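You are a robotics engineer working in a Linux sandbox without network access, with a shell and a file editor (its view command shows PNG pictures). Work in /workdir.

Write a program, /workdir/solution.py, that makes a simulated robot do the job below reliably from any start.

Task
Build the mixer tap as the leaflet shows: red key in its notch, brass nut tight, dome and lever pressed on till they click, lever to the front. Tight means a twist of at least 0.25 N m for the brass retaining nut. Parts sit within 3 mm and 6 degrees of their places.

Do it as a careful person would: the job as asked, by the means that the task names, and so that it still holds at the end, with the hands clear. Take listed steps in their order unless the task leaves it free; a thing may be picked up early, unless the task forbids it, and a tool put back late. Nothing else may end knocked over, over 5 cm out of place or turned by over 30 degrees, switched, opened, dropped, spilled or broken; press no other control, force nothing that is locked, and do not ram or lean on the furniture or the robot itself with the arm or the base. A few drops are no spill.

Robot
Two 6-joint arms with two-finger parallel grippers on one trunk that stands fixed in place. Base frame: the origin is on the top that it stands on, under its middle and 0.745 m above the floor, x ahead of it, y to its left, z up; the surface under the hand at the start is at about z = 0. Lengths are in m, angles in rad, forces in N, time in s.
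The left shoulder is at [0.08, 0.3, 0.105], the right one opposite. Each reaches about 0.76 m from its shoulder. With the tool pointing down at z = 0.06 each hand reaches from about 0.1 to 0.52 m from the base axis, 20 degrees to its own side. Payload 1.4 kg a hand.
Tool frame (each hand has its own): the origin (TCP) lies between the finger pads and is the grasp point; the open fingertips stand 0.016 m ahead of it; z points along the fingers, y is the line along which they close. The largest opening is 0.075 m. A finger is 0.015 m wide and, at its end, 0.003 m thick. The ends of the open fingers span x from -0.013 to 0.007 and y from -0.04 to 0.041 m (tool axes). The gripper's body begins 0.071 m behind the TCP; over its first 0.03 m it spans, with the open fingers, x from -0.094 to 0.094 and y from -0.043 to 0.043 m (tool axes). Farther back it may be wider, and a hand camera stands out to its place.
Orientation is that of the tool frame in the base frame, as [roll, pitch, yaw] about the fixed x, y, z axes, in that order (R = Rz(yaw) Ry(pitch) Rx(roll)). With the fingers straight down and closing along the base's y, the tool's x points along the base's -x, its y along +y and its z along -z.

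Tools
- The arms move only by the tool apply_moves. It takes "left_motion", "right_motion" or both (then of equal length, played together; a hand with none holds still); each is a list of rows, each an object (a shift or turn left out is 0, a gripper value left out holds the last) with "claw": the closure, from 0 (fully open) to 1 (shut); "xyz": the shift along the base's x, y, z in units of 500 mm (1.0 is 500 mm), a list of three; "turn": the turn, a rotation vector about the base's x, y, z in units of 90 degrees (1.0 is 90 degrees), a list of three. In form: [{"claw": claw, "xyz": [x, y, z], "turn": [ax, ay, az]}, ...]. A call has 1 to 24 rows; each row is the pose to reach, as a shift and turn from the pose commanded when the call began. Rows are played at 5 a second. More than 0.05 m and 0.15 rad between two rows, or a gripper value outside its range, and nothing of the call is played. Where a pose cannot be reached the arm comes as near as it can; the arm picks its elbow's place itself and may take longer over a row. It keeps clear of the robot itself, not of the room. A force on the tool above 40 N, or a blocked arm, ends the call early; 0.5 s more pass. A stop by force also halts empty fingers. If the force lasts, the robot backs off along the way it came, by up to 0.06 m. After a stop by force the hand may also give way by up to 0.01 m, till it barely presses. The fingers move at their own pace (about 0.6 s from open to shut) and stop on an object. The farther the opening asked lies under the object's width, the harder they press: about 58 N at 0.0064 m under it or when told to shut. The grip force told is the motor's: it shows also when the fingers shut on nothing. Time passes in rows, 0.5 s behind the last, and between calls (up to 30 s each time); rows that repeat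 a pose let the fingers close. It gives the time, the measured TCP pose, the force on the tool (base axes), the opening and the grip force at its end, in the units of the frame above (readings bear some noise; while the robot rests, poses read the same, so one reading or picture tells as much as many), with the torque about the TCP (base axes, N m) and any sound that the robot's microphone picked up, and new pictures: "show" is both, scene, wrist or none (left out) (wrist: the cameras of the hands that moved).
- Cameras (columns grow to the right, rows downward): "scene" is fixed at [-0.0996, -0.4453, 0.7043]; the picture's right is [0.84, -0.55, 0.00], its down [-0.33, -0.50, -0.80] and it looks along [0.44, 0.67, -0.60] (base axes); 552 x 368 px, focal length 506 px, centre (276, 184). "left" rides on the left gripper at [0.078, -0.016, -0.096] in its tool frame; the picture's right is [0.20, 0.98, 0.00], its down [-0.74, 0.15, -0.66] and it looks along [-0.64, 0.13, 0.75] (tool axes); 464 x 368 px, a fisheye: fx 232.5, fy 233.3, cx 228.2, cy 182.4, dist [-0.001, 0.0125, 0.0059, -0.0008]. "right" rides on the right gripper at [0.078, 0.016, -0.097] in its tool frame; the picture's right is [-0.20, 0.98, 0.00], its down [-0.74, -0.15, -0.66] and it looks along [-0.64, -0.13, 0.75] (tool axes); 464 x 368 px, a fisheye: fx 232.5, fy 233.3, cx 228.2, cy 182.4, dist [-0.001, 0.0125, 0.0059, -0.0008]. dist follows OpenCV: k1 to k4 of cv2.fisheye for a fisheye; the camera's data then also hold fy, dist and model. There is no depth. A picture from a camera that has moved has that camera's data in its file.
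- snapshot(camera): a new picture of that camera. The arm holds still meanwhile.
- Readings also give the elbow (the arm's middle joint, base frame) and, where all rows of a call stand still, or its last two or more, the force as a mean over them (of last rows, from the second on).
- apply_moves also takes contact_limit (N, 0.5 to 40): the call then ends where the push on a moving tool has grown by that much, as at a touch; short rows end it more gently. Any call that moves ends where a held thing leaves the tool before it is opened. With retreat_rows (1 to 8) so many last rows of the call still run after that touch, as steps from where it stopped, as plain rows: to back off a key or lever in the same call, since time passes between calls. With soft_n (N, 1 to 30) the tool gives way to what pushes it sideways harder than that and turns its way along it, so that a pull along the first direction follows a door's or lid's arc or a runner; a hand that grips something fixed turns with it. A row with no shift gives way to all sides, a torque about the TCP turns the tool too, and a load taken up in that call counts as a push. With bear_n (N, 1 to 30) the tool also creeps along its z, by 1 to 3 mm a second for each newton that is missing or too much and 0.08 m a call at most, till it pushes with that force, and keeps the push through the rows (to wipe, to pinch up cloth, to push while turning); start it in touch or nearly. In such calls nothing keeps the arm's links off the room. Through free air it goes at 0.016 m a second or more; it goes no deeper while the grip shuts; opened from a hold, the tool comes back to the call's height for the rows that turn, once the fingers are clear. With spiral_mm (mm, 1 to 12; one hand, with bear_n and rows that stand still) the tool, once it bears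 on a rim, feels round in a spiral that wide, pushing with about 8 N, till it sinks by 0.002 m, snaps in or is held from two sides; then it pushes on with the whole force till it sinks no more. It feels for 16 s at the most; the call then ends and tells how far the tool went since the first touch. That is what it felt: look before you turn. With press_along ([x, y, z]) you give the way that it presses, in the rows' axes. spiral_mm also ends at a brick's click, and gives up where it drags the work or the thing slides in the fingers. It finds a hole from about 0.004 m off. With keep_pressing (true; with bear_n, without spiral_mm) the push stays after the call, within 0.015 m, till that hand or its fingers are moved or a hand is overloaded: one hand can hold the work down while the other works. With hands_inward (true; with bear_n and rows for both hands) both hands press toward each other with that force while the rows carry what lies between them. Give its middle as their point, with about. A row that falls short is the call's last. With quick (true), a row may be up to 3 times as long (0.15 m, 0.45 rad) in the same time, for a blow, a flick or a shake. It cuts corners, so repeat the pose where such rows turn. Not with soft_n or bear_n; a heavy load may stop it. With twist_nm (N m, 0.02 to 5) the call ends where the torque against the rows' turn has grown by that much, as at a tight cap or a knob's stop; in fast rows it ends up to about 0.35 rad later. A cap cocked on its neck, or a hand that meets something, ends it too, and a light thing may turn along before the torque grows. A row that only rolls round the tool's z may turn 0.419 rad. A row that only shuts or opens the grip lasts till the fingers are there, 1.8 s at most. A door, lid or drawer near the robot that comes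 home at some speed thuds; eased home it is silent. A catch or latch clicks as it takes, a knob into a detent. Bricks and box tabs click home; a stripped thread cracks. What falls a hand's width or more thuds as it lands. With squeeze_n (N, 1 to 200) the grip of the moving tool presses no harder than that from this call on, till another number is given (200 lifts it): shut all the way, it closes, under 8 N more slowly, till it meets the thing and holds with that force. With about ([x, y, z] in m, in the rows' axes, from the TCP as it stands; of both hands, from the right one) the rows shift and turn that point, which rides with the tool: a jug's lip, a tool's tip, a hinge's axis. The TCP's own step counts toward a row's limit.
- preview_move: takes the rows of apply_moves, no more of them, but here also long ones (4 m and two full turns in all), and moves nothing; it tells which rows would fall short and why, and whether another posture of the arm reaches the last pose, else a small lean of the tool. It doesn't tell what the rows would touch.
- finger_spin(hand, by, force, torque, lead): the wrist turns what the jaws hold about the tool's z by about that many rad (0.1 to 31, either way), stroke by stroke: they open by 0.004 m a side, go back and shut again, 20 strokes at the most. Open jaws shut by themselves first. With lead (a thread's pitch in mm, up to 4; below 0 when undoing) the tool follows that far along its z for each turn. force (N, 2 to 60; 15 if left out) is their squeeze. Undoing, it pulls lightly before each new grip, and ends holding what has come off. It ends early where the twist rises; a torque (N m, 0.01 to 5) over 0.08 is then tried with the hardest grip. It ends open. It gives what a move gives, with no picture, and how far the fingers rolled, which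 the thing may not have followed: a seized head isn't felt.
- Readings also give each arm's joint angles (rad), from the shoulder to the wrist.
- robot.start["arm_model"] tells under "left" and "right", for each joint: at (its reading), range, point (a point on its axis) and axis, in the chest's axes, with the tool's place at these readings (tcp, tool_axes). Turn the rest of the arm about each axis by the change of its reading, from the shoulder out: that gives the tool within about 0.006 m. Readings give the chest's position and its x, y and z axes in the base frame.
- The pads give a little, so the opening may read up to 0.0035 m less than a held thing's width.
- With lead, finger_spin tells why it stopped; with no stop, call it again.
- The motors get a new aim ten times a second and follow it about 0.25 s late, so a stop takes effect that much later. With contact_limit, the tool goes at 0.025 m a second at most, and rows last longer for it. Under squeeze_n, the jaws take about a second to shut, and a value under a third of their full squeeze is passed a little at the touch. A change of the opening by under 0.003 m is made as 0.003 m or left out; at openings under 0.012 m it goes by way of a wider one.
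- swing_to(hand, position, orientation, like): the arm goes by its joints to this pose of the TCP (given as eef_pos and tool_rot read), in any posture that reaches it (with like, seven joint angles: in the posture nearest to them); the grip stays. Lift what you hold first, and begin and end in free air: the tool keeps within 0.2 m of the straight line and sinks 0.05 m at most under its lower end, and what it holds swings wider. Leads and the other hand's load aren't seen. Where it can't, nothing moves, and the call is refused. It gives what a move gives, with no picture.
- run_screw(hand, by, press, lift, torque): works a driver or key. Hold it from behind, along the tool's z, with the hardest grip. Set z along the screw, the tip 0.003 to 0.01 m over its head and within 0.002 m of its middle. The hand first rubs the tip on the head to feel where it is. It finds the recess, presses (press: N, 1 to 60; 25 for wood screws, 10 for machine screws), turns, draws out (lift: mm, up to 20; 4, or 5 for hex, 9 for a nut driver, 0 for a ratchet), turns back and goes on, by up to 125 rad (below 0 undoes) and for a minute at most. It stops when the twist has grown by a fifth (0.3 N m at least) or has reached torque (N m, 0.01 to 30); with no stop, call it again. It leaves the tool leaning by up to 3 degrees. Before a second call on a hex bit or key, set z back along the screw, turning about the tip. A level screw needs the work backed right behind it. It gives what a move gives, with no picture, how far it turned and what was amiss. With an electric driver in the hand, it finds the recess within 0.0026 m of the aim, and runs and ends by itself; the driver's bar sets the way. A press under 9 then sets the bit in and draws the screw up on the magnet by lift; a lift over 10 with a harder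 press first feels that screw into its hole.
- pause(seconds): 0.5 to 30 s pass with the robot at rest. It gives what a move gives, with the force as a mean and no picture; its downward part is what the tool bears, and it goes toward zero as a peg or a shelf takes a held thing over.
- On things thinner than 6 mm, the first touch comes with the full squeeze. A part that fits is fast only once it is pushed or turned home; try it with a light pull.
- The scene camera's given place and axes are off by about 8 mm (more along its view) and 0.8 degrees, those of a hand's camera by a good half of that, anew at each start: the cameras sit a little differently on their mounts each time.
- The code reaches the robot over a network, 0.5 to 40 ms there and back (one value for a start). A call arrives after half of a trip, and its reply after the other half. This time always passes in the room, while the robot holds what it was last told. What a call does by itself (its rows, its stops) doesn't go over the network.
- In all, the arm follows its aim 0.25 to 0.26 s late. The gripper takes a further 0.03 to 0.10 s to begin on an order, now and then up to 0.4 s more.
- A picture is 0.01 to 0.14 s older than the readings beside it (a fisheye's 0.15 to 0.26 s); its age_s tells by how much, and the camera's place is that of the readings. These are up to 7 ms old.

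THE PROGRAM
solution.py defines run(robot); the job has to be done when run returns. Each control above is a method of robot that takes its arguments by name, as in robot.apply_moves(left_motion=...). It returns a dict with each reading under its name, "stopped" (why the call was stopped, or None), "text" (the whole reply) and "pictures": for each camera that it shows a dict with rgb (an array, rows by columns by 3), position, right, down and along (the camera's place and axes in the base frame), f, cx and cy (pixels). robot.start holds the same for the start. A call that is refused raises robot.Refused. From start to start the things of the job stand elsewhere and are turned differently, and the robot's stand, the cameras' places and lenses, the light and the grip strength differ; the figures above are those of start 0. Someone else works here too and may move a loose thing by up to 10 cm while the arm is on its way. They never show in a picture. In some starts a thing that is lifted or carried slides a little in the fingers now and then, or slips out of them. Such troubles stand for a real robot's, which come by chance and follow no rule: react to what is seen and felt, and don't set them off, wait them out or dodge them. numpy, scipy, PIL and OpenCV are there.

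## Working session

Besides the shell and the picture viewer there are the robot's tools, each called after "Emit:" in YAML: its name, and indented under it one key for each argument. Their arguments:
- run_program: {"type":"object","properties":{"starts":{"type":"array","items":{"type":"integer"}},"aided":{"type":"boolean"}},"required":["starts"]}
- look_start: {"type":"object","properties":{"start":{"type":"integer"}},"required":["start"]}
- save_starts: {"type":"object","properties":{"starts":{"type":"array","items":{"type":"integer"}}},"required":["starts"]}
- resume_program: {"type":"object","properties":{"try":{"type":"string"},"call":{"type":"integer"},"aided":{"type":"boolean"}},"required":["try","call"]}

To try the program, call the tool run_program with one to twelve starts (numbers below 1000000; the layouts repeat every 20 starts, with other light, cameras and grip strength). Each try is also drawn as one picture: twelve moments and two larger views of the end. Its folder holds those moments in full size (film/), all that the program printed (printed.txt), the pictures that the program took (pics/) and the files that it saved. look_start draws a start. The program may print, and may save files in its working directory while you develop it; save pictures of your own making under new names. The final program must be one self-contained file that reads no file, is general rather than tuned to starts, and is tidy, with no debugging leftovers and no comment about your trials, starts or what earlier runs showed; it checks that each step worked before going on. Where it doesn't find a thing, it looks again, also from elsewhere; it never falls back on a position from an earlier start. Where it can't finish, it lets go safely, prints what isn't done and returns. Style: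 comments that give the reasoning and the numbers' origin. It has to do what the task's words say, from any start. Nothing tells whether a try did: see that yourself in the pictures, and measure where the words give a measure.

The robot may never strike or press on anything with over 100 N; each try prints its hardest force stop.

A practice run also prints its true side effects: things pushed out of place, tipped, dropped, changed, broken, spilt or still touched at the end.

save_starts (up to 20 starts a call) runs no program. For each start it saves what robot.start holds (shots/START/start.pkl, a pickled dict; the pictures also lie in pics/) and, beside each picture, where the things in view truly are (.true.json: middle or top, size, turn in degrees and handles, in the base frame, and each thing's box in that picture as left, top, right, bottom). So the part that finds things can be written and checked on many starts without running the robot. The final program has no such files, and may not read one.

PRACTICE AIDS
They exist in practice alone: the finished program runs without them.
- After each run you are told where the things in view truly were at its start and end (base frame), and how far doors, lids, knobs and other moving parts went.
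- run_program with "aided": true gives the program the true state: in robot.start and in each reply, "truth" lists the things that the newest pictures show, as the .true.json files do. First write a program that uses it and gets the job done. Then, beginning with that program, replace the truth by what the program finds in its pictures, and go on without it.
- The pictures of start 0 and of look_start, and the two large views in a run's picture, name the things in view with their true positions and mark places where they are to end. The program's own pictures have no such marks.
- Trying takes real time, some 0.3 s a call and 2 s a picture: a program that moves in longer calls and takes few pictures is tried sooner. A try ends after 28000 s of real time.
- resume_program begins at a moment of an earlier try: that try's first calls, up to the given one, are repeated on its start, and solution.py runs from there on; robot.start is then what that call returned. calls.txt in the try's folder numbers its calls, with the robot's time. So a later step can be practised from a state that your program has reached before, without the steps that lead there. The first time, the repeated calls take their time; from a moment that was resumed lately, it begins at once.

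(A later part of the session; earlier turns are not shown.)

```bash
cd /workdir; cat src/65_find.py src/70_plan.py
```

```text
# ---------------------------------------------------------------- what is where

def seat_of(part, yaw=0.0):
    """A part's pose on the tap when it is home. The tube's weight tips the spout within its play."""
    droop = shift(0, 0.6 * MM, 0.5 * MM) @ turn(0, 1.4 * DEG) if part is SPOUT else np.eye(4)
    return shift(z=part.seat) @ turn(2, yaw) @ droop


class Bench:
    """The poses of the board, the tap and the loose parts, and of the fitted parts on the tap."""

    def __init__(self):
        self.board = self.tap = None
        self.loose, self.fitted = {}, {}
        self.lost = set(PARTS)      # the parts that the last search did not find

    def tap_shape(self, but=None):
        return SLAB + BODY + [solid for part, seat in self.fitted.items() if part is not but for solid in placed(part.shape, seat)]

    def fixtures(self):
        return [(ROOM, np.eye(4)), (KIT, self.board)]

    def others(self, but):
        return [(part.shape, pose) for part, pose in self.loose.items() if part is not but]

    def things(self, but=None):
        return self.fixtures() + [(self.tap_shape(but), self.tap)] + self.others(but)

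    def with_spout(self, yaw):
        """The bench as it will be with the spout on the tap at this yaw."""
        later = copy.copy(self)
        later.fitted = {**self.fitted, SPOUT: seat_of(SPOUT, yaw)}
        return later

    def over_tap(self, pose):
        """Whether a pose is near the tap's axis, so that a part there is on the tap or above it."""
        return length((inverse(self.tap) @ pose)[:2, 3]) < 0.025

    def forget(self, part):
        """Strike a part off. Returns its pose, if it had one."""
        return self.tap @ self.fitted.pop(part) if part in self.fitted else self.loose.pop(part, None)

    def note(self, part, pose):
        """File a part's measured pose. It counts as loose unless it is square on the tap and far enough down."""
        self.forget(part)
        own = inverse(self.tap) @ pose
        square = self.over_tap(pose) and lean_of(own) < 6 * DEG and (part not in (CARTRIDGE, LEVER) or abs(yaw_of(own)) < 8 * DEG)
        if not square or own[2, 3] > part.caught:
            self.loose[part] = pose
        elif part is SPOUT:
            self.fitted[part] = seat_of(part, yaw_of(own))
        else:
            self.fitted[part] = shift(z=max(own[2, 3], part.seat)) @ turn(2, yaw_of(own) * (part is LEVER))

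    def floor_at(self, points):
        """The height of the table, board, mat or slab under points (x, y)."""
        heights = np.zeros(np.shape(points)[:-1])
        for (block,), pose in ((BOARD, self.board), (MAT, self.board), (SLAB, self.tap)):
            own = (points - pose[:2, 3]) @ pose[:2, :2]
            inside = ((own > block.low[:2]) & (own < block.high[:2])).all(-1)
            heights[inside] = pose[2, 3] + block.high[2]
        return heights


# ---------------------------------------------------------------- searching the pictures

# Of a thing's contours about half show as edges, and under a quarter where it is not.
SEEN, PLAIN = 0.28, 0.39
CELL = 1.5 * MM     # about what a pixel covers in the survey's pictures
BALL = unit(np.array([corner for corner in itertools.product((-1.0, 0, 1), repeat=3) if any(corner)]))


def level_grid(centre, half, cell):
    """Points of a level rectangle, so many cells to either side of a centre."""
    steps = [np.arange(-count, count + 1) * cell for count in half]
    return centre + np.stack(np.broadcast_arrays(steps[0][:, None], steps[1], 0.0), -1)


def edge_field(view, grid):
    """The edges that a view shows on a grid, as complex numbers: strength (0 to 1) and twice the direction."""
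    pixels = view.project(grid)
    tones = sample(view.tones, pixels)
    slopes = (cv2.Sobel(tones, cv2.CV_32F, 0, 1) + 1j * cv2.Sobel(tones, cv2.CV_32F, 1, 0)) / 8
    field = (slopes ** 2).sum(-1) / ((np.abs(slopes) ** 2).sum(-1) + (0.035 * (tones[..., 0] + 25)) ** 2)
    shown = cv2.erode(view.shows(pixels).astype(np.uint8), np.ones((3, 3), np.uint8))
    real, imaginary = (cv2.GaussianBlur(-part * shown, (0, 0), 1) for part in (field.real, field.imag))
    return real + 1j * imaginary, shown


def votes(field, places, directions, reach):
    """How well a field's edges bear out contour points (cells from its middle), for each shift within reach."""
    windows = np.lib.stride_tricks.sliding_window_view(field, tuple(2 * np.array(reach) + 1))
    last = np.array(windows.shape[:2]) - 1
    cells = np.clip(np.rint(places + last / 2), 0, last).astype(int)
    weights = (unit(directions) @ [1, -1j]).astype(np.complex64) ** 2
    return np.tensordot(weights, windows[cells[:, 0], cells[:, 1]], 1).real / max(len(cells), 1)


def find_plate(views, block, height, yaws):
    """The pose of a block that lies flat somewhere in front of the robot, from the edges of its top."""
    centre, cell, reach = np.array([0.34, 0, height]), 2 * CELL, (70, 130)
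    middle, half = (block.high + block.low) / 2, (block.high - block.low) / 2
    extent = np.abs(carry(turn(2, yaws), np.array([half, half * [1, -1, 1]])))[..., :2].max((0, 1))
    fields, shown = zip(*(edge_field(view, level_grid(centre, reach + np.ceil(extent / cell), cell)) for view in views))
    field = np.sum(fields, 0) / (np.sum(shown, 0, np.float32) + 1)
    points, directions = block.contours(None, 0.01)
    top = points[:, 2] == block.high[2]
    scores = np.array([votes(field, carry(spin, points[top] - middle)[:, :2] / cell, carry(spin, directions[top])[:, :2], reach)
                       for spin in turn(2, yaws)])
    k, i, j = np.unravel_index(scores.argmax(), scores.shape)
    return pose_of(level_grid(centre, reach, cell)[i, j]) @ turn(2, yaws[k]) @ shift(-middle[0], -middle[1], -block.high[2])


def fit_tap(bench, views, guess):
    return fit_shape(best_views(views, guess[:3, 3])[:4], bench.tap_shape(SPOUT), guess, [3 * MM, 3 * MM, MM, 0, 0, DEG])


def find_tap(bench, views):
    """The tap's pose, and how much of it shows. Of the slab's two long sides, the body stands at the back."""
    slab = SLAB[0]
    plate = find_plate(views, slab, RIM_Z + slab.high[2], np.arange(0, 180, 1.5) * DEG)
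    guesses = [plate, plate @ shift(y=slab.low[1] + slab.high[1]) @ turn(2, np.pi)]
    return max((fit_tap(bench, views, guess) for guess in guesses), key=support_of)


def fit_spout(bench, views):
    """The fitted spout's pose on the tap, and how much of its tube shows there. It may have swung round."""
    def fit(yaw):
        pose, support = fit_shape(views, SPOUT.limb, bench.tap @ seat_of(SPOUT, yaw), [0.3 * MM, 0.3 * MM, MM, 0.7 * DEG, 0, 3 * DEG],
                                  [(bench.tap_shape(SPOUT), bench.tap)])
        return seat_of(SPOUT, yaw_of(inverse(bench.tap) @ pose)), support

    last = yaw_of(bench.fitted[SPOUT])
    near = fit(last)
    return near if near[1] > PLAIN else max(map(fit, last + np.arange(-90, 91, 6) * DEG), key=support_of)


def best_views(views, point, things=()):
    """The views in the order of how well they show a point: near, steep and unhidden ones first."""
    def rank(view):
        away = view.eye - point
        sight = point + np.linspace(0.03, 0.25, 23)[:, None] * unit(away)
        return length(away) ** 2 / max(away[2], MM) + 2 * (not view.shows(view.project(point))) + 2 * (clearance(things, sight, 0.01) < 0)

    return sorted(views, key=rank)


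@functools.lru_cache(None)
def outline_from(part, direction):
    return seen_contours(part.shape, 0.3 * unit(np.array(direction, float)) + 0.02 * UP, 4 * MM)


class Search:
    """Looks for a part in a set of views, by the edges that these show on the level of its middle."""

    CENTRE, HALF = np.array([0.35, 0, 0]), (300, 560)

    def __init__(self, bench, views, part):
        self.bench, self.views, self.part = bench, views, part
        self.tap = [(bench.tap_shape(part), bench.tap)]
        self.level = BOARD_Z + part.bulk[:, 2].mean()
        self.grid = level_grid(self.CENTRE + self.level * UP, self.HALF, CELL)

    def cells(self, view, points):
        """Where the view's rays through points meet the level, in cells from the grid's middle."""
        rays = points - view.eye
        return (view.eye + rays * (self.level - view.eye[2]) / rays[..., 2:] - self.CENTRE)[..., :2] / CELL

    def fields(self):
        """Each view's edges and where it shows the level, without those of the other loose parts."""
        fields = {}
        for view in self.views:
            field, shown = edge_field(view, self.grid)
            for other, pose in self.bench.loose.items():
                for centre, radius in zip(carry(pose, other.bulk[:, :3]), other.bulk[:, 3]) if other is not self.part else ():
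                    rim = self.cells(view, centre + radius * BALL) + self.HALF
                    cv2.fillConvexPoly(shown, cv2.convexHull(np.clip(rim[:, ::-1], -1e4, 1e4).astype(np.int32)), 0)
            fields[view] = field * shown, shown
        return fields

    def spots(self):
        """The places on the floor within reach where most views show more edges than round about."""
        bench, grid, spots = self.bench, self.grid[::3, ::3], []
        maps = [np.ma.array(cv2.GaussianBlur(np.abs(field) ** 2, (0, 0), 6)[::3, ::3],
                            mask=(shown[::3, ::3] == 0) | (length(grid - view.eye) > 0.6)) for view, (field, shown) in self.fields.items()]
        busy = np.ma.median(np.ma.array(maps), 0).filled(0).astype(np.float32)
        busy -= 0.5 * cv2.GaussianBlur(busy, (0, 0), 10)
        busy[(length(np.abs(grid[..., :2]) - (0.06, 0.3)) > 0.55) | (grid[..., 0] < 0.1)] = -1
        busy[clearance([(ROOM, shift()), (LEAFLET, bench.board)], grid[..., None, :], 0.005) < 0] = -1
        for _ in range(170):
            spots.append(grid[np.unravel_index(busy.argmax(), busy.shape)][:2])
            busy[np.abs(grid[..., :2] - spots[-1]).max(-1) < 0.022] = -1
        return np.column_stack([spots, bench.floor_at(np.array(spots))])

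    def best_near(self, poses, reach):
        """Of these poses, each shifted on the level within reach, the one that the edges bear out best."""
        scores = np.zeros((len(poses), 2 * reach + 1, 2 * reach + 1))
        # The three best views decide; the next two settle ties.
        for weight, view in zip((1, 1, 1, 0.5, 0.5), best_views(self.views, poses[0, :3, 3] + 0.02 * UP, self.tap)):
            for score, pose, eye in zip(scores, poses, carry(inverse(poses), view.eye)):
                points, directions = outline_from(self.part, tuple(np.rint(4 * unit(eye - 0.02 * UP)).astype(int)))
                ends = self.cells(view, carry(pose, np.array([points, points + MM * directions])))
                score += weight * votes(self.fields[view][0], ends[0], ends[1] - ends[0], (reach, reach))
        k, i, j = np.unravel_index(scores.argmax(), scores.shape)
        return scores.max(), shift((i - reach) * CELL, (j - reach) * CELL) @ poses[k]

    def guesses(self, stance):
        """The likeliest poses of the part in a stance on the floor."""
        part, poses = self.part, []
        # Yaws so close together that the part's far end moves by under 12 mm.
        yaws = np.linspace(0, 2 * np.pi, int(length(part.bulk[:, :2]).max() / (2 * MM)) + 1, endpoint=False)
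        found = [self.best_near(pose_of(spot) @ turn(2, yaws) @ stance, 15) for spot in self.spots]
        for _, pose in sorted(found, key=lambda entry: -entry[0]):
            new = all(length(gap(pose, other) * [1, 1, 1, 0.02, 0.02, 0.02 * part.keyed]) > 0.008 for other in poses)
            if len(poses) < 5 and new and part_room(part, pose, [(BODY, self.bench.tap)]) > -0.012:
                poses.append(pose)
        return poses

    def verify(self, guess, tilt=0.0):
        """How much of the part shows in the pose that fits best near a guess, and that pose."""
        part = self.part
        views = best_views(self.views, guess[:3, 3] + 0.02 * UP, self.tap)[:3]
        tilt = max(tilt, 3 * DEG * (part is SPOUT or lean_of(guess) > 2 * DEG))
        doubt = [3 * MM, 3 * MM, (3 if tilt else 1.5) * MM, tilt, tilt, 2 * DEG * bool(part.limb)]
        pose, _ = fit_shape(views, part.shape, guess, doubt, self.tap)
        # Each view may be off by itself. A lone limb is no proof: one bar looks like another.
        shown = [np.mean([fit_shape([view], shape, pose, [1.5 * MM] * 3 + [0] * 3, self.tap)[1] for view in views])
                 for shape in [part.shape] + [part.core] * bool(part.limb)]
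        return np.prod(shown) ** (1 / len(shown)), pose

    def findings(self, last):
        """Lists of what verify gives: where the part was last, then in the places that are less and less likely."""
        bench, part = self.bench, self.part
        if last is not None:
            yield [self.verify(last)]
        if last is not None and bench.over_tap(last):
            spin = turn(2, yaw_of(inverse(bench.tap) @ last))
            yield [self.verify(bench.tap @ shift(z=height) @ spin, tilt) for tilt in (DEG, 6 * DEG)
                   for height in np.arange(part.seat, part.entry + 7 * MM, 7 * MM)]
        for stance in part.stances:
            yield [self.verify(guess) for guess in self.guesses(stance)]

    def best(self, last):
        """How much of the part shows where it most likely is, and its pose there."""
        best = (0.0, last)
        for found in self.findings(last):
            best = max(found + [best], key=lambda entry: entry[0])
            if best[0] > PLAIN:
                break
        return best


def key_direction(views, pose):
    """The cartridge's pose, turned till its key lies where the views show red; and how red that is (0 to 1)."""
    poses = pose @ turn(2, np.arange(0, 360, 5) * DEG)
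    places = np.array([(0, -20.5, 27), (0, -19.5, 32)]) * MM
    redness = []
    for view in best_views(views, carry(pose, places[0]))[:6]:
        grey, red, yellow = np.moveaxis(view.tones, -1, 0)
        # More red than green, and no more green than blue: brass and the board are out.
        tint = cv2.GaussianBlur(np.clip(np.minimum(red, 1.5 * red - yellow) / (grey + 25) - 0.1, 0, 1), (0, 0), 1)
        fitted = fit_shape([view], CARTRIDGE.shape[-1:], pose, [1.5 * MM] * 3 + [0] * 3)[0] @ inverse(pose) @ poses
        eyes = unit(carry(inverse(poses), view.eye) - places[0])
        facing = np.column_stack([eyes[:, 1] < 0.1, (eyes[:, 1] < 0.35) & (eyes[:, 2] > 0)])
        pixels = view.project(carry(fitted, places))
        redness.append((sample(tint, pixels) * view.shows(pixels) * facing).max(1))
    redness = np.sum(redness, 0)
    return redness.max(), poses[redness.argmax()]


# ---------------------------------------------------------------- choosing grasps

PAD = np.array([3, 0, 9]) * MM      # tool axes; where the pads bear
PAD_OVER_TIP = 8.5 * MM             # over the fingers' lowest corner, at any lean that is used
COMPASS = np.arange(0, 360, 7.5) * DEG
HEADINGS, LEANS = (grid.ravel() for grid in np.meshgrid(COMPASS, np.arange(8, 45, 4) * DEG))
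LIFT = 0.05         # the hand comes straight down on a loose part from this height
HOVER = 0.025       # and brings a part to this height over its entry
TUBE_GAPE = 0.055

Move = collections.namedtuple("Move", "cost hand grasp place")
NO_MOVE = Move(np.inf, None, None, None)


def fingers_at(height, heading, lean):
    """Tool poses with the pads on the z axis and the fingertips at a height."""
    return shift(z=height + PAD_OVER_TIP) @ leaning(heading, lean) @ shift(*-PAD)


def grasps(part):
    """Tool poses in the part's axes."""
    return fingers_at(part.tip, HEADINGS, LEANS)


def load_of(part, held):
    """The balls that cover a part, for its pose in the tool's axes."""
    return np.column_stack([carry(held, part.bulk[:, :3]), part.bulk[:, 3]])


def tightness(room):
    return np.where(room > 2 * MM, (5 * MM / np.maximum(room, MM)) ** 3, np.inf)


def lean_costs():
    """At a lean of about 16 degrees the wrist is right over the work."""
    return ((LEANS - 16 * DEG) / (16 * DEG)) ** 2


@functools.lru_cache(None)
def own_costs(part):
    """The cost of each grasp wherever the part is."""
    costs = lean_costs()
    if part is CARTRIDGE:
        costs[np.abs(np.sin(2 * HEADINGS)) > 0.01] = np.inf
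    if part is LEVER:
        # A blade that points away from the camera must show between the fingers, or its direction is in doubt.
        costs += (np.sin(HEADINGS) < 0) * (np.cos(HEADINGS) / 0.3) ** 2
    if part.limb:
        for opening in (part.width, (part.width + part.gape) / 2, part.gape):
            balls = hand_balls(opening)
            tools = shift(z=np.linspace(0, LIFT, 6))[:, None] @ grasps(part)
            room = (distance_to(part.limb, carry(tools, balls[:, :3])) - balls[:, 3]).min((0, -1))
            costs += tightness(room) / 3
    return costs


def strain(hand, *tools):
    """How awkward it is to reach all of these tool poses; infinite out of reach."""
    joints = joints_for(hand.foot, inverse(hand.base) @ np.array(tools)) - hand.offsets
    room = joint_room(joints, STRETCHED).min(0)
    # The farther out the arm is stretched, the less is known of its sag.
    reach = length(tools[0][..., :2, 3] - hand.foot[:2])
    cost = (0.12 / np.maximum(room, 0.01)) ** 2 + (np.maximum(reach - 0.3, 0) / 0.15) ** 2 + (joints[0, ..., 4] / 0.6) ** 2
    return np.where(room > JOINT_MARGIN, cost, np.inf)


def reach_costs(hand, pose, tools, lift, opening, things):
    """The cost of coming down along a pose's z to tool poses that are given in its axes."""
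    tools = pose @ shift(z=np.linspace(0, lift, 4))[:, None] @ tools
    costs = strain(hand, tools[0], tools[-1])
    within = np.isfinite(costs)
    if within.any():
        costs[within] += tightness(clearance(things, *arm_balls(hand, hand.joints_to_reach(tools[:, within]), opening)).min(0))
    return costs


def part_room(part, poses, things):
    return clearance(things, carry(poses, part.bulk[:, :3]), part.bulk[:, 3])


def lift_for(bench, part):
    """How far a loose part has to go up to be free: farther if it hangs on the tap."""
    pose = bench.loose[part]
    return max(LIFT, (bench.tap[2, 3] + part.entry + HOVER - pose[2, 3]) * bench.over_tap(pose))


def pick_costs(hands, bench, part):
    """For each hand and grasp, the cost of taking a loose part."""
    return own_costs(part) + [reach_costs(hand, bench.loose[part], grasps(part), lift_for(bench, part), part.gape,
                                          bench.things(part)) for hand in hands]


def swivel_room(bench, start, ends):
    """The cost of what the tube comes near to as the spout swivels from one yaw to others."""
    ways = bench.tap @ shift(z=SPOUT.seat) @ turn(2, np.linspace(start, ends, 20))
    return tightness(part_room(SPOUT, ways, bench.fixtures()).min(0) / 4)


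def fitting_costs(hand, bench, part, tools):
    """For grasps that go round the compass, the cost of putting the part on the tap, and the part's yaw there."""
    costs = reach_costs(hand, bench.tap @ shift(z=part.seat), tools, part.entry - part.seat + HOVER, part.gape, bench.things(part))
    yaws = wrap(COMPASS)
    # The spout can go on askew and be swivelled to the front then.
    extra = 1.5 + np.abs(yaws) + swivel_room(bench, 0, yaws) if part is SPOUT else np.full(len(yaws), np.inf if part.keyed else 0)
    extra[0] = 0
    table = np.array([np.roll(costs.reshape(-1, len(yaws)), -k, 1).ravel() + more for k, more in enumerate(extra)])
    return table.min(0), yaws[table.argmin(0)]


@functools.lru_cache(None)
def tube_grasps():
    """Tool poses in the spout's axes that take its tube from above, and what each costs."""
    tools, costs = [], []
    along = np.abs(np.sin(HEADINGS)) > np.cos(16 * DEG)
    for out, roll in itertools.product((0.095, 0.125, 0.15), np.arange(-30, 31, 15) * DEG):
        tools.append(shift(0, -out, 0.0178 + 0.414 * out) @ turn(1, roll) @ fingers_at(-0.014, HEADINGS[along], LEANS[along]))
        costs.append(lean_costs()[along] + (np.cos(HEADINGS[along]) / 0.25) ** 2 + (roll / 0.35) ** 2 + (0.15 - out) / 0.04)
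    return np.vstack(tools), np.concatenate(costs)


def swivel_costs(hand, bench, yaws):
    """For each grasp of the tube, the cost of leading it through these yaws."""
    tools, costs = tube_grasps()
    return costs + np.max([reach_costs(hand, bench.tap @ shift(z=SPOUT.seat) @ turn(2, yaw), tools, LIFT, TUBE_GAPE,
                                       bench.things(SPOUT)) for yaw in yaws], 0)


def spare_places(bench, part):
    """Poses on level ground, clear of all else, at which a part can wait."""
    spots = level_grid(np.array([0.31, 0, 0]), (5, 14), 0.03).reshape(-1, 3)
    poses = (pose_of(spots)[:, None] @ turn(2, COMPASS[::4]) @ part.stances[0]).reshape(-1, 4, 4)
    under = carry(poses, part.bulk[:, :3])[:, :, None] + (part.bulk[:, 3, None, None] + 0.012) * BALL
    floors = bench.floor_at(under[..., :2]).reshape(len(poses), -1)
    poses = (shift(z=floors[:, 0]) @ poses)[np.ptp(floors, axis=1) == 0]
    standing = [(ROOM[1:], shift()), (RESTS + LEAFLET, bench.board), (bench.tap_shape(part)[1:], bench.tap)] + bench.others(part)
    return poses[part_room(part, poses, standing) > 0.015]


def best_few(hands, tools, costs):
    """For each hand that has any: its cheapest grasps and their costs."""
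    picked = [(hand, np.argsort(own)[:min(40, np.isfinite(own).sum())], own) for hand, own in zip(hands, costs)]
    return [(hand, tools[some], own[some]) for hand, some, own in picked if len(some)]


def relay(hands, bench, part, carriers, limit=np.inf):
    """The best move of a part to a spare place from which it can go on to the tap, if one costs less than a limit.

    carriers lists hands with the grasps that they may bring it with, and their costs so far.
    """
    things, places = bench.things(part), spare_places(bench, part)
    takers = best_few(hands, grasps(part), [own_costs(part) + fitting_costs(hand, bench, part, grasps(part))[0] for hand in hands])
    if not (carriers and takers):
        return NO_MOVE
    # Reach alone bounds a place's cost from below; clearance is checked for the best only.
    bounds = sum(np.min([(costs + strain(hand, places[:, None] @ tools)).min(1) for hand, tools, costs in leg], 0)
                 for leg in (carriers, takers))
    best = NO_MOVE
    for index in np.argsort(bounds)[:60]:
        if bounds[index] >= min(best.cost - 0.3, limit):
            break
        there, onward = ([costs + reach_costs(hand, places[index], tools, LIFT, part.gape, things) for hand, tools, costs in leg]
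                         for leg in (carriers, takers))
        for (hand, tools, _), costs in zip(carriers, there):
            total = costs.min() + np.concatenate(onward).min()
            if total < min(best.cost, limit):
                best = Move(total, hand, tools[costs.argmin()], places[index])
    return best


def plan(hands, bench, part, detour):
    """The best next move of a loose part: onto the tap, or to a place on its way.

    A stop on the way lets the other hand take over, or the same hand take it
    from another side. It costs detour more, for each pick is a risk.
    """
    tools, picks = grasps(part), pick_costs(hands, bench, part)
    costs = picks + [fitting_costs(hand, bench, part, tools)[0] for hand in hands]
    side, k = np.unravel_index(costs.argmin(), costs.shape)
    if costs.min() > detour + picks.min():
        move = relay(hands, bench, part, best_few(hands, tools, picks), costs.min() - detour)
        if move.hand is not None:
            return move
    if not np.isfinite(costs.min()):
        raise Setback("no hand can bring the %s to the tap" % part.name)
    return Move(costs.min(), hands[side], tools[k], None)
```

```bash
cd /workdir; cat src/75_rescue.py src/80_steps.py
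```

```text
# ---------------------------------------------------------------- parts that have fallen over
# One hand takes such a part as it lies and holds it out, and the other takes it over the right way up.

def balls_at(tools, opening):
    """Centres of the balls that cover a hand at tool poses, and their radii."""
    balls = hand_balls(opening)
    return carry(tools, balls[:, :3]), balls[:, 3]


@functools.lru_cache(None)
def waist_grasps(part):
    """Tool poses in a part's axes that take its waist from any side, with all else of it clear."""
    headings, leans = (grid.ravel() for grid in np.meshgrid(COMPASS[::2], np.arange(-175, 180, 10) * DEG))
    tools = part.waist @ leaning(headings, leans) @ shift(*-PAD)
    room = np.min([clearance([(part.shape, shift())], *balls_at(tools @ shift(z=-back), part.waist_width + more))
                   for back, more in ((0, 0.6 * GAPE), (0, GAPE), (0.015, GAPE), (0.03, GAPE))], 0)
    return tools[room > 2 * MM]


def sharing_costs(part, first):
    """The cost of each usual grasp while the other hand holds the waist; first is that hand's pose in the part's axes."""
    costs = own_costs(part).copy()
    some = np.isfinite(costs)
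    # The second hand comes down with open jaws and shuts; then the first opens and backs off.
    stages = [(0, 0, lift, GAPE) for lift in (0.03, 0.015, 0)] + [(back, GAPE, 0, 0) for back in (0, 0.015, 0.03)]
    room = np.inf
    for back, more, lift, gape in stages:
        own, own_radii = balls_at(first @ shift(z=-back), part.waist_width + more)
        other, radii = balls_at(shift(z=lift) @ grasps(part)[some], part.width + gape)
        room = np.minimum(room, (length(other[:, :, None] - own) - radii[:, None] - own_radii).min((1, 2)))
    costs[some] += tightness(room / 2)
    return costs


def meeting(hands, giver, bench, part, first):
    """Where a hand with this grasp best holds a part out, and how the other takes it: a Move."""
    taker, costs = hands[giver is hands[0]], sharing_costs(part, first)
    rng = np.random.default_rng(0)
    poses = pose_of(rng.uniform((0.22, -0.12, 0.2), (0.4, 0.12, 0.34), (6000, 3)), Rotation.random(6000, rng).as_matrix())
    giving = strain(giver, poses @ first, poses @ first @ shift(z=-LIFT))
    poses, giving = poses[np.isfinite(giving)], giving[np.isfinite(giving)]
    for _, tools, costs in best_few([taker], grasps(part), [costs]):
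        total = giving[:, None] + costs + strain(taker, poses[:, None] @ tools, poses[:, None] @ shift(z=LIFT) @ tools)
        for i, k in zip(*np.unravel_index(np.argsort(total, None)[:300], total.shape)):
            arms = [arm_balls(giver, giver.joints_to_reach(poses[i] @ first), part.waist_width, load_of(part, inverse(first))),
                    arm_balls(taker, taker.joints_to_reach(poses[i] @ tools[k]), part.gape)]
            if np.isfinite(total[i, k]) and min(clearance(bench.things(part), *arm) for arm in arms) > 0.025:
                return Move(total[i, k], taker, tools[k], poses[i])
    return NO_MOVE


def plan_rescue(hands, bench, part):
    """The best way to take a fallen part such that the other hand can take it over."""
    pose, tools = bench.loose[part], waist_grasps(part)
    level = pose_of(pose[:3, 3])
    lying = inverse(level) @ pose @ tools
    # The camera sees best at the usual lean, and the jaws should close level.
    awkward = (length(lying[:, 2, :3] - leaning(0, 16 * DEG)[2, :3]) / 0.3) ** 2
    costs = [awkward + reach_costs(hand, level, lying, lift_for(bench, part), part.waist_width + GAPE, bench.things()) for hand in hands]
    picks = sorted(((cost, hand.side, k, hand, tool) for hand, some, own in best_few(hands, tools, costs)
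                    for k, (tool, cost) in enumerate(zip(some, own))))
    best = NO_MOVE
    for cost, _, _, hand, tool in picks[:12]:
        total = cost + meeting(hands, hand, bench, part, tool).cost
        best = Move(total, hand, tool, None) if total < best.cost else best
    return best


# ---------------------------------------------------------------- a part in the hand

STEP = 3 * MM       # of a descent; two steps that make no way load the soft arm with about 3 N


class Grip:
    """A part in a hand; held is its pose in the tool's axes."""

    def __init__(self, rig, hand, part, held):
        self.rig, self.hand, self.part, self.held = rig, hand, part, held
        self.known = True       # whether the last look bore out that pose
        self.setbacks = 0

    def pose(self):
        return self.rig.tool(self.hand) @ self.held

    def height(self, base):
        return (inverse(base) @ self.pose())[2, 3]

    def tool_for(self, pose):
        return pose @ inverse(self.held)

    def holds(self):
        return abs(self.rig.opening(self.hand) - self.part.width) < 3 * MM

    def heading(self):
        """The way the fingers point, in the part's axes."""
        return np.arctan2(-self.held[1, 0], self.held[1, 1])

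    def square(self):
        """Allow for the jaws, which centre and square the part as they shut."""
        axis = self.held[:3, 2]
        self.held = moved(self.held, np.r_[0, -self.held[1, 3], 0, np.cross(axis, unit(axis * [1, 0, 1]))])
        if self.part is CARTRIDGE:
            self.held = self.held @ turn(2, wrap(4 * self.heading()) / 4)

    def see(self, view, hiding=()):
        """Measure how the part lies in the fingers. True if it has slid or pivoted markedly since the last look."""
        part, before = self.part, self.held
        if not self.holds():
            raise Setback("the %s is not between the fingers" % part.name)
        # The pads fix it across the jaws. It can slide between them, and pivot about the line through them.
        pivot = shift(z=carry(inverse(before), PAD)[2]) @ turn(2, self.heading())
        doubt = [1.5 * MM, 0.3 * MM, 1.5 * MM, (1 if part.limb else 0.3) * DEG, 5 * DEG, 2 * DEG * bool(part.limb)]

        def fit(guess):
            return fit_shape([view], part.shape, guess, doubt, hiding, lambda view: view.tool, pivot)

        held, support = fit(before)
        if support < 0.5:
            # Among so many guesses one fits by chance, so it must fit clearly better to be believed.
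            slipped = max(map(fit, self.slips()), key=support_of)
            held, support = slipped if slipped[1] > max(support + 0.12, PLAIN + 0.03) else (held, support)
        trace("held", gap(before @ pivot, held @ pivot), support)
        self.known = support > SEEN
        if not self.known:
            raise Setback("the %s has slipped in the fingers" % part.name)
        self.held, change = held, gap(before @ pivot, held @ pivot)
        return length(change[:3]) > 3 * MM or length(change[3:]) > 3.5 * DEG

    def slips(self):
        """Poses that the part may have slipped to: pivoted about the pads, and lower."""
        pivots = shift(*PAD) @ turn(1, np.arange(-40, 41, 10) * DEG) @ shift(*-PAD)
        return (pivots[:, None] @ self.held @ shift(z=[0, -7 * MM])).reshape(-1, 4, 4)

    def lower(self, base, until):
        """Go down a pose's z axis to a height. False if the part comes to rest before."""
        stalls = 0
        while self.height(base) > until:
            before = self.height(base)
            self.rig.glide(self.hand, self.tool_for(base @ shift(z=before - STEP)))
            stalls = stalls + 1 if before - self.height(base) < STEP / 4 else 0
            trace("lower", gap(np.eye(4), inverse(base) @ self.pose()), self.rig.force(self.hand))
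            if stalls == 2:
                return False
        return True

    def centred(self, base, play=0.0):
        """The base, shifted sideways till it lies within some play of the part."""
        off = (inverse(base) @ self.pose())[:2, 3]
        return base @ shift(*off * max(0, 1 - play / (length(off) + 1e-9)))

    def feel_about(self, base):
        """Dab the part on the edge that it hangs on, at the likeliest spots first. True when it drops in.

        Sliding it would not do: the arm is too soft to overcome the friction.
        """
        ledge = self.height(base)
        spots = np.stack(np.meshgrid(*[np.arange(-5, 5.1, 0.25) * MM] * 2), -1).reshape(-1, 2)
        # The camera judges worst along its line of sight.
        chance = np.exp(-0.5 * ((spots @ turn(2, self.heading())[:2, :2] / [2 * MM, 1.2 * MM]) ** 2).sum(1))
        for _ in range(40):
            here = (inverse(base) @ self.pose())[:3, 3]
            chance *= 1 - 0.7 * np.exp(-0.5 * (length(spots - here[:2]) / (0.7 * MM)) ** 2)
            spot = np.r_[spots[chance.argmax()], here[2]]
            # The lift also takes up what the command lies below the part.
            way = np.array([here, spot, spot, spot, spot]) + np.outer([3, 3, 3, 1.2, 0], STEP * UP)
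            self.rig.follow(self.hand, self.tool_for(base @ pose_of(way)))
            trace("dab", gap(np.eye(4), inverse(base) @ self.pose()), self.rig.force(self.hand), spot[:2] / MM)
            if self.height(base) < ledge - 2 * MM:
                return True
        return False

    def slide_in(self, base, tap):
        """Lower the part till it is past every edge of the tap; returns where its way turned out to be."""
        for _ in range(4):
            if self.lower(base, self.part.snug):
                return base
            if self.see(self.rig.look(self.hand), [tap]):
                raise Setback("the %s has slipped in the fingers on its way down" % self.part.name)
            if not self.feel_about(base):
                break
            base = self.centred(base)
        raise Setback("the %s hangs on an edge, %.0f mm over its seat"
                      % (self.part.name, (self.height(base) - self.part.seat) / MM))

    def press(self, base, most):
        """Push with a growing force till the part clicks, or goes no farther under the most force (N)."""
        rig, force, stalls, step = self.rig, 0.0, 0, MM
        # The pads slide at about 25 N, so the hand may go on when the part does not.
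        while stalls < 3 and not rig.clicked and self.height(base) > self.part.seat - 5 * MM:
            before = self.height(base)
            goal = self.centred(base, MM) @ shift(z=before - step)
            # At about 30 N the command is so far ahead that the robot takes the arm for blocked.
            free = rig.bear(self.hand, self.tool_for(goal), self.pose()[:3, 3], force=-force * base[:3, 2])
            trace("press", gap(np.eye(4), inverse(base) @ self.pose()), rig.force(self.hand), force)
            if not free:
                break
            if rig.force(self.hand) @ base[:3, 2] >= most or force >= most:
                stalls, step = stalls + (before - self.height(base) < MM), 0
            elif before - self.height(base) < MM:
                force, step = force + 2.5, MM
            else:
                step = 2 * MM
        rig.ease(self.hand)
```

```bash
cd /workdir; sed -n 1,300p src/90_job.py
```

```text
# ---------------------------------------------------------------- the job

PITCH = 1.5 * MM    # of the nut's thread, which takes four turns
THREAD_START = -4 * MM
TIGHT = 0.55        # N m as read: the 0.25 asked for, the wrist's friction, and a margin
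SWIVELS = np.array([90, 50, 25]) * DEG
STRAIGHT = 1.2 * DEG    # at the spout's middle that is under 2 mm


class Job:
    """The steps of the leaflet, each checked before the next."""

    def __init__(self, robot):
        self.rig, self.bench, self.grip = Rig(robot), Bench(), None
        self.done = []          # the parts that are home and fast
        self.stuck = None       # a part that would not go home, and has to come off again
        self.turned = 0.0       # how far the nut has gone along its thread

    # ------------------------------------------------------------ finding things

    def begin(self):
        """Look round, learn the arms' and cameras' errors from these pictures, and find everything."""
        rig = self.rig
        views = survey(rig, rig.hands, UNKNOWN)
        views += [rig.view_of(hand, rig.robot.start) for hand in rig.hands]
        for hand in rig.hands:
            hand.find_mount([view for view in views if view.hand is hand])
        calibrate(rig.hands, views)
        self.locate(views)

    def free_hands(self):
        return [hand for hand in self.rig.hands if self.grip is None or self.grip.hand is not hand]

    def look_at(self, point, views):
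        """Add a picture of a point from a new side to the views. False if there is none to be had."""
        things = UNKNOWN + ([] if self.bench.tap is None else self.bench.things())
        view = look_from_elsewhere(self.rig, self.free_hands(), point, views, things)
        views += [view] * (view is not None)
        return view is not None

    def locate(self, views):
        """Find the board, the tap and every part that is not done with."""
        bench = self.bench
        self.locate_tap(views)
        # One hand's camera does not show the whole board.
        parts = [part for part in PARTS if part not in self.done and self.grip is None]
        last = {part: bench.forget(part) for part in parts}
        try:
            # What is plainly still in its place comes first, so that nothing else is taken for it.
            unmoved = [part for part in parts if last[part] is not None and Search(bench, views, part).verify(last[part])[0] > PLAIN]
            for part in sorted(parts, key=lambda part: part not in unmoved):
                bench.lost.add(part)
                self.find(part, views, last[part])
        finally:
            # The hands keep clear of where a lost part was last, but do not reach for it there.
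            bench.loose.update({part: last[part] for part in parts
                                if last[part] is not None and part not in bench.loose and part not in bench.fitted})

    def locate_tap(self, views):
        bench = self.bench
        best = (None, 0.0) if bench.tap is None else fit_tap(bench, views, bench.tap)
        for _ in range(4):
            if best[1] < PLAIN:
                # Only a clearly better fit shows that the slab has moved.
                found = find_tap(bench, views)
                best = found if found[1] > best[1] + 0.03 else best
            trace("tap", best[0] is not None and gap(np.eye(4), best[0]), best[1])
            point = np.array([0.33, 0, RIM_Z]) if best[0] is None else best[0][:3, 3]
            if best[1] > PLAIN or not self.look_at(point - 0.05 * UP, views):
                break
        if best[1] < SEEN:
            raise Setback("the tap is nowhere to be seen")
        if self.grip is None:
            bench.board = find_plate(views, BOARD[0], BOARD_Z, np.arange(-10, 10.1, 0.5) * DEG)
        bench.tap = best[0]

    def find(self, part, views, last):
        """Search for a part. Where the views leave a doubt about it, or about the cartridge's key, more are taken."""
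        for looks_left in range(4, -1, -1):
            support, pose = Search(self.bench, views, part).best(last)
            red = 1.0
            if part is CARTRIDGE and support > SEEN:
                red, pose = key_direction(views, pose)
            trace("find " + part.name, gap(np.eye(4), pose), support, red)
            # Without a lead, any place within reach is worth a look.
            point = carry(pose, 0.025 * UP) if support > SEEN else self.rig.rng.uniform((0.2, -0.45, 0), (0.45, 0.45, 0))
            if support > PLAIN and red > 0.35 or not looks_left or not self.look_at(point, views):
                break
        if support > SEEN and red > 0.1:
            self.bench.note(part, pose)
            self.bench.lost.remove(part)

    # ------------------------------------------------------------ measuring from close by

    def see_loose(self, part, views, doubt):
        tilt = 1.5 * DEG * (part in (SPOUT, CARTRIDGE) or lean_of(self.bench.loose[part]) > DEG)
        pose, support = fit_shape(views, part.shape, self.bench.loose[part],
                                  [doubt, doubt, 0.7 * doubt, tilt, tilt, 2.5 * DEG * part.keyed],
                                  [(self.bench.tap_shape(part), self.bench.tap)] * self.bench.over_tap(self.bench.loose[part]).item())
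        trace("see " + part.name, gap(self.bench.loose[part], pose), support)
        if support < SEEN:
            raise Setback("the %s is not where it was" % part.name)
        self.bench.loose[part] = pose
        return pose

    def see_tap(self, view, doubt, hiding=(), but=None):
        bench = self.bench
        pose, support = fit_shape([view], bench.tap_shape(but), bench.tap, [doubt] * 3 + [0.3 * DEG, 0.3 * DEG, 0.5 * DEG], hiding)
        trace("see tap", gap(bench.tap, pose), support)
        if support < PLAIN:
            raise Setback("the tap is not where it was")
        bench.tap = pose

    def see_on_tap(self, part, view, guess, tilt):
        """A part's pose on the tap near a guess, and how much of it shows there."""
        bench = self.bench
        pose, support = fit_shape([view], part.shape, bench.tap @ guess, [0.5 * MM, 0.5 * MM, 3 * MM, tilt, tilt, 5 * DEG * part.keyed],
                                  [(bench.tap_shape(part), bench.tap)])
        return inverse(bench.tap) @ pose, support

    def inspect(self, part, hand):
        """Measure how a part sits on the tap, from a hand that is over it. Returns its height there."""
        bench, view = self.bench, self.rig.look(hand)
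        expected = bench.fitted[part]
        self.see_tap(view, 2 * MM, [(part.shape, bench.tap @ expected)], but=part)
        pose, support = self.see_on_tap(part, view, expected, 0.7 * DEG)
        # Round parts have edges in common at any height, so every other height is tried as well.
        heights = np.arange(part.seat, part.entry + 3 * MM, 6 * MM) - expected[2, 3]
        other = max((self.see_on_tap(part, view, shift(z=height) @ expected, 2.5 * DEG) for height in heights), key=support_of)
        trace("on tap " + part.name, gap(np.eye(4), pose), support, gap(np.eye(4), other[0]), other[1])
        pose, support = other if other[1] > support + 0.08 else (pose, support)
        if support > SEEN:
            bench.note(part, bench.tap @ pose)
        if support < SEEN or part not in bench.fitted:
            raise Setback("the %s does not sit as it should" % part.name)
        return pose[2, 3]

    # ------------------------------------------------------------ carrying

    def go_to(self, hand, tool):
        """Take a hand and its load to a pose, with the other hand out of the way."""
        things = self.bench.things()
        retire(self.rig, self.rig.other(hand), things)
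        load = None if self.grip is None else load_of(self.grip.part, self.grip.held)
        self.rig.travel(hand, hand.joints_to_reach(tool), things, load)

    def check_grip(self, view, goal, lift):
        """Look at the part in the hand. If it has slipped, the hand must still be able to lower it to its goal."""
        grip = self.grip
        if grip.see(view) and np.isinf(reach_costs(grip.hand, goal, inverse(grip.held)[None], lift, grip.part.gape,
                                                   self.bench.things(grip.part))[0]):
            raise Setback("the %s has slipped too far in the fingers" % grip.part.name)

    def take(self, part, hand, grasp):
        rig, bench = self.rig, self.bench
        lift = lift_for(bench, part)
        rig.jaws(hand, part.gape)
        self.go_to(hand, bench.loose[part] @ shift(z=LIFT) @ grasp)
        views = []
        for doubt, height in ((4 * MM, 0.4 * LIFT), (2 * MM, 0), (1.5 * MM, 0)):
            views.append(rig.look(hand))
            pose = self.see_loose(part, views[-2:], doubt)
            rig.settle(hand, pose @ shift(z=height) @ grasp, within=1.2 * MM)
        grip = Grip(rig, hand, part, inverse(rig.tool(hand)) @ pose)
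        rig.jaws(hand, 0)
        if not grip.holds():
            raise Setback("the jaws shut to %.0f mm on the %s" % (rig.opening(hand) / MM, part.name))
        grip.square()
        self.grip = grip
        del bench.loose[part]
        rig.glide(hand, grip.tool_for(pose @ shift(z=lift)), step=0.008 if bench.over_tap(pose) else 0.025)
        grip.see(rig.look(hand))

    def let_go(self, rise_by):
        """Open the jaws and draw the hand straight off."""
        grip, self.grip = self.grip, None
        self.rig.jaws(grip.hand, grip.part.gape)
        rise(self.rig, grip.hand, rise_by)

    def set_down(self, later=None):
        """Put the part in the hand on the spare place that suits its next move, on the bench as it will be later."""
        rig, grip = self.rig, self.grip
        place = relay(rig.hands, later or self.bench, grip.part, [(grip.hand, inverse(grip.held)[None], np.zeros(1))]).place
        if place is None:
            raise Setback("there is no place to put the %s down" % grip.part.name)
        self.go_to(grip.hand, grip.tool_for(place @ shift(z=LIFT)))
        if grip.known:
            self.check_grip(rig.look(grip.hand), place, LIFT)
        rig.settle(grip.hand, grip.tool_for(place @ shift(z=0.01)), within=1.5 * MM)
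        grip.lower(place, -0.012)
        rig.ease(grip.hand)
        self.bench.loose[grip.part] = grip.centred(place)
        self.let_go(LIFT)

    def put_on(self, yaw):
        """Bring the part in the hand over the tap, slide it on and press it."""
        rig, bench, grip = self.rig, self.bench, self.grip
        part, hand = grip.part, grip.hand

        def over(height):
            return grip.tool_for(bench.tap @ turn(2, yaw) @ shift(z=part.entry + height))

        self.go_to(hand, over(HOVER))
        for doubt, height in ((3 * MM, 0.012), (1.5 * MM, 0.005), (MM, 0.005)):
            view = rig.look(hand)
            self.check_grip(view, bench.tap @ turn(2, yaw) @ shift(z=part.seat), part.entry - part.seat + HOVER)
            self.see_tap(view, doubt, [(part.shape, grip.pose())])
            rig.settle(hand, over(height))
        base = grip.slide_in(bench.tap @ turn(2, yaw), (bench.tap_shape(), bench.tap))
        mark("in", self, base)
        if part is LEVER:
            self.aim_lever(base)
        rig.clicked = False
        grip.press(base, part.push)
        height = max(grip.height(base), part.seat)
        if height > part.caught + 3 * MM and not rig.clicked:
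            raise Setback("the %s sticks, %.0f mm over its seat" % (part.name, (height - part.seat) / MM))
        bench.fitted[part] = seat_of(part, yaw) if part is SPOUT else shift(z=height)
        self.let_go(part.entry + HOVER - height)
        self.inspect(part, hand)

    def aim_lever(self, base):
        """Turn the lever to the front within its socket's play of some degrees: once it has clicked, it stays."""
        grip = self.grip
        for _ in range(3):
            # On the stem it stands upright, which makes its direction easier to tell than in the air.
            pose, support = self.see_on_tap(LEVER, self.rig.look(grip.hand), shift(z=grip.height(base)), 0.7 * DEG)
            trace("aim", gap(np.eye(4), pose), support)
            if support < PLAIN or abs(yaw_of(pose)) < DEG:
                break
            grip.held = grip.held @ turn(2, yaw_of(pose) - yaw_of(inverse(base) @ grip.pose()))
            self.rig.settle(grip.hand, grip.tool_for(grip.centred(base) @ shift(z=grip.height(base))), within=1.5 * MM)

    # ------------------------------------------------------------ working on the tap

    def best_reach(self, costs_of):
        """The hand and the index at which costs_of(hand) is least."""
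        costs = np.array([costs_of(hand) for hand in self.rig.hands])
        side, *index = np.unravel_index(costs.argmin(), costs.shape)
        if not np.isfinite(costs.min()):
            raise Setback("no hand can get at the tap")
        return (self.rig.hands[side], *index)

    def press_from_above(self, part):
        """Press a part home with the fingertips, which cannot slide off as the pads may."""
        rig, bench = self.rig, self.bench
        opening, height = part.crown
        tools, now = fingers_at(height, HEADINGS, LEANS), bench.fitted[part]
        # The fingertips are meant to touch, so the part counts as lower than it is.
        things = bench.fixtures() + [(placed(part.shape, shift(z=-0.006) @ now), bench.tap)]
        hand, k = self.best_reach(lambda hand: lean_costs() + reach_costs(hand, bench.tap @ now, tools, 0.035, opening, things))
        rig.jaws(hand, opening)
        grip = Grip(rig, hand, part, inverse(tools[k]))
        self.go_to(hand, bench.tap @ now @ shift(z=0.035) @ tools[k])
        for doubt, lift in ((3 * MM, 0.024), (1.5 * MM, 0.008)):
            self.see_tap(rig.look(hand), doubt)
            rig.settle(hand, bench.tap @ shift(z=now[2, 3] + lift) @ tools[k])
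        grip.lower(bench.tap, part.seat - 0.003)
        grip.press(bench.tap, 33)
        rise(rig, hand, 0.035)
        rig.jaws(hand, part.gape)
        return self.inspect(part, hand)

    def screw_down(self):
        """Run the nut down in strokes of the whole hand about the tap's axis, and tighten it."""
        rig, bench = self.rig, self.bench

        def stroke_costs(hand):
            """The cost per turn of strokes, by lean, first heading and number of headings."""
            costs = own_costs(NUT) + reach_costs(hand, bench.tap @ shift(z=NUT.seat), grasps(NUT), 0.04, NUT.gape, bench.things())
            costs = costs.reshape(-1, len(COMPASS))
            worst = np.maximum.accumulate([np.roll(costs, k, 1) for k in range(25)])
            return np.moveaxis((worst + 3) / np.maximum(np.arange(25) - 4, 1e-3)[:, None, None], 0, -1)

        hand, lean, first, count = self.best_reach(stroke_costs)
        lean, first, span = LEANS[lean * len(COMPASS)], COMPASS[first], COMPASS[count]
        trace("strokes", hand.side, np.degrees([lean, span]))

        def tool(angle, lift=0.0):
            """The tool at the nut, so far into a stroke."""
            height = np.clip(THREAD_START - PITCH * self.turned / (2 * np.pi), NUT.seat, THREAD_START)
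            return bench.tap @ fingers_at(height + NUT.tip + lift, first - angle, lean)

        def angle_now():
            now = inverse(bench.tap) @ rig.tool(hand)
            return wrap(first - span / 2 - np.arctan2(-now[0, 1], now[1, 1])) + span / 2

        def swing(angle, lift=0.0, **options):
            angles = np.linspace(angle_now(), angle, int(abs(angle - angle_now()) / 0.13) + 2)[1:]
            return rig.follow(hand, tool(angles, lift), **options)

        def grip_at(angle):
            rig.jaws(hand, NUT.gape)
            swing(angle)
            rig.settle(hand, tool(angle), within=1.5 * MM)
            # With this squeeze the pads slip at about 0.6 N m, which spares the thread.
            if abs(rig.jaws(hand, 0, squeeze=45) - NUT.width) > 3 * MM:
                raise Setback("the jaws shut to %.0f mm on the nut" % (rig.opening(hand) / MM))
```

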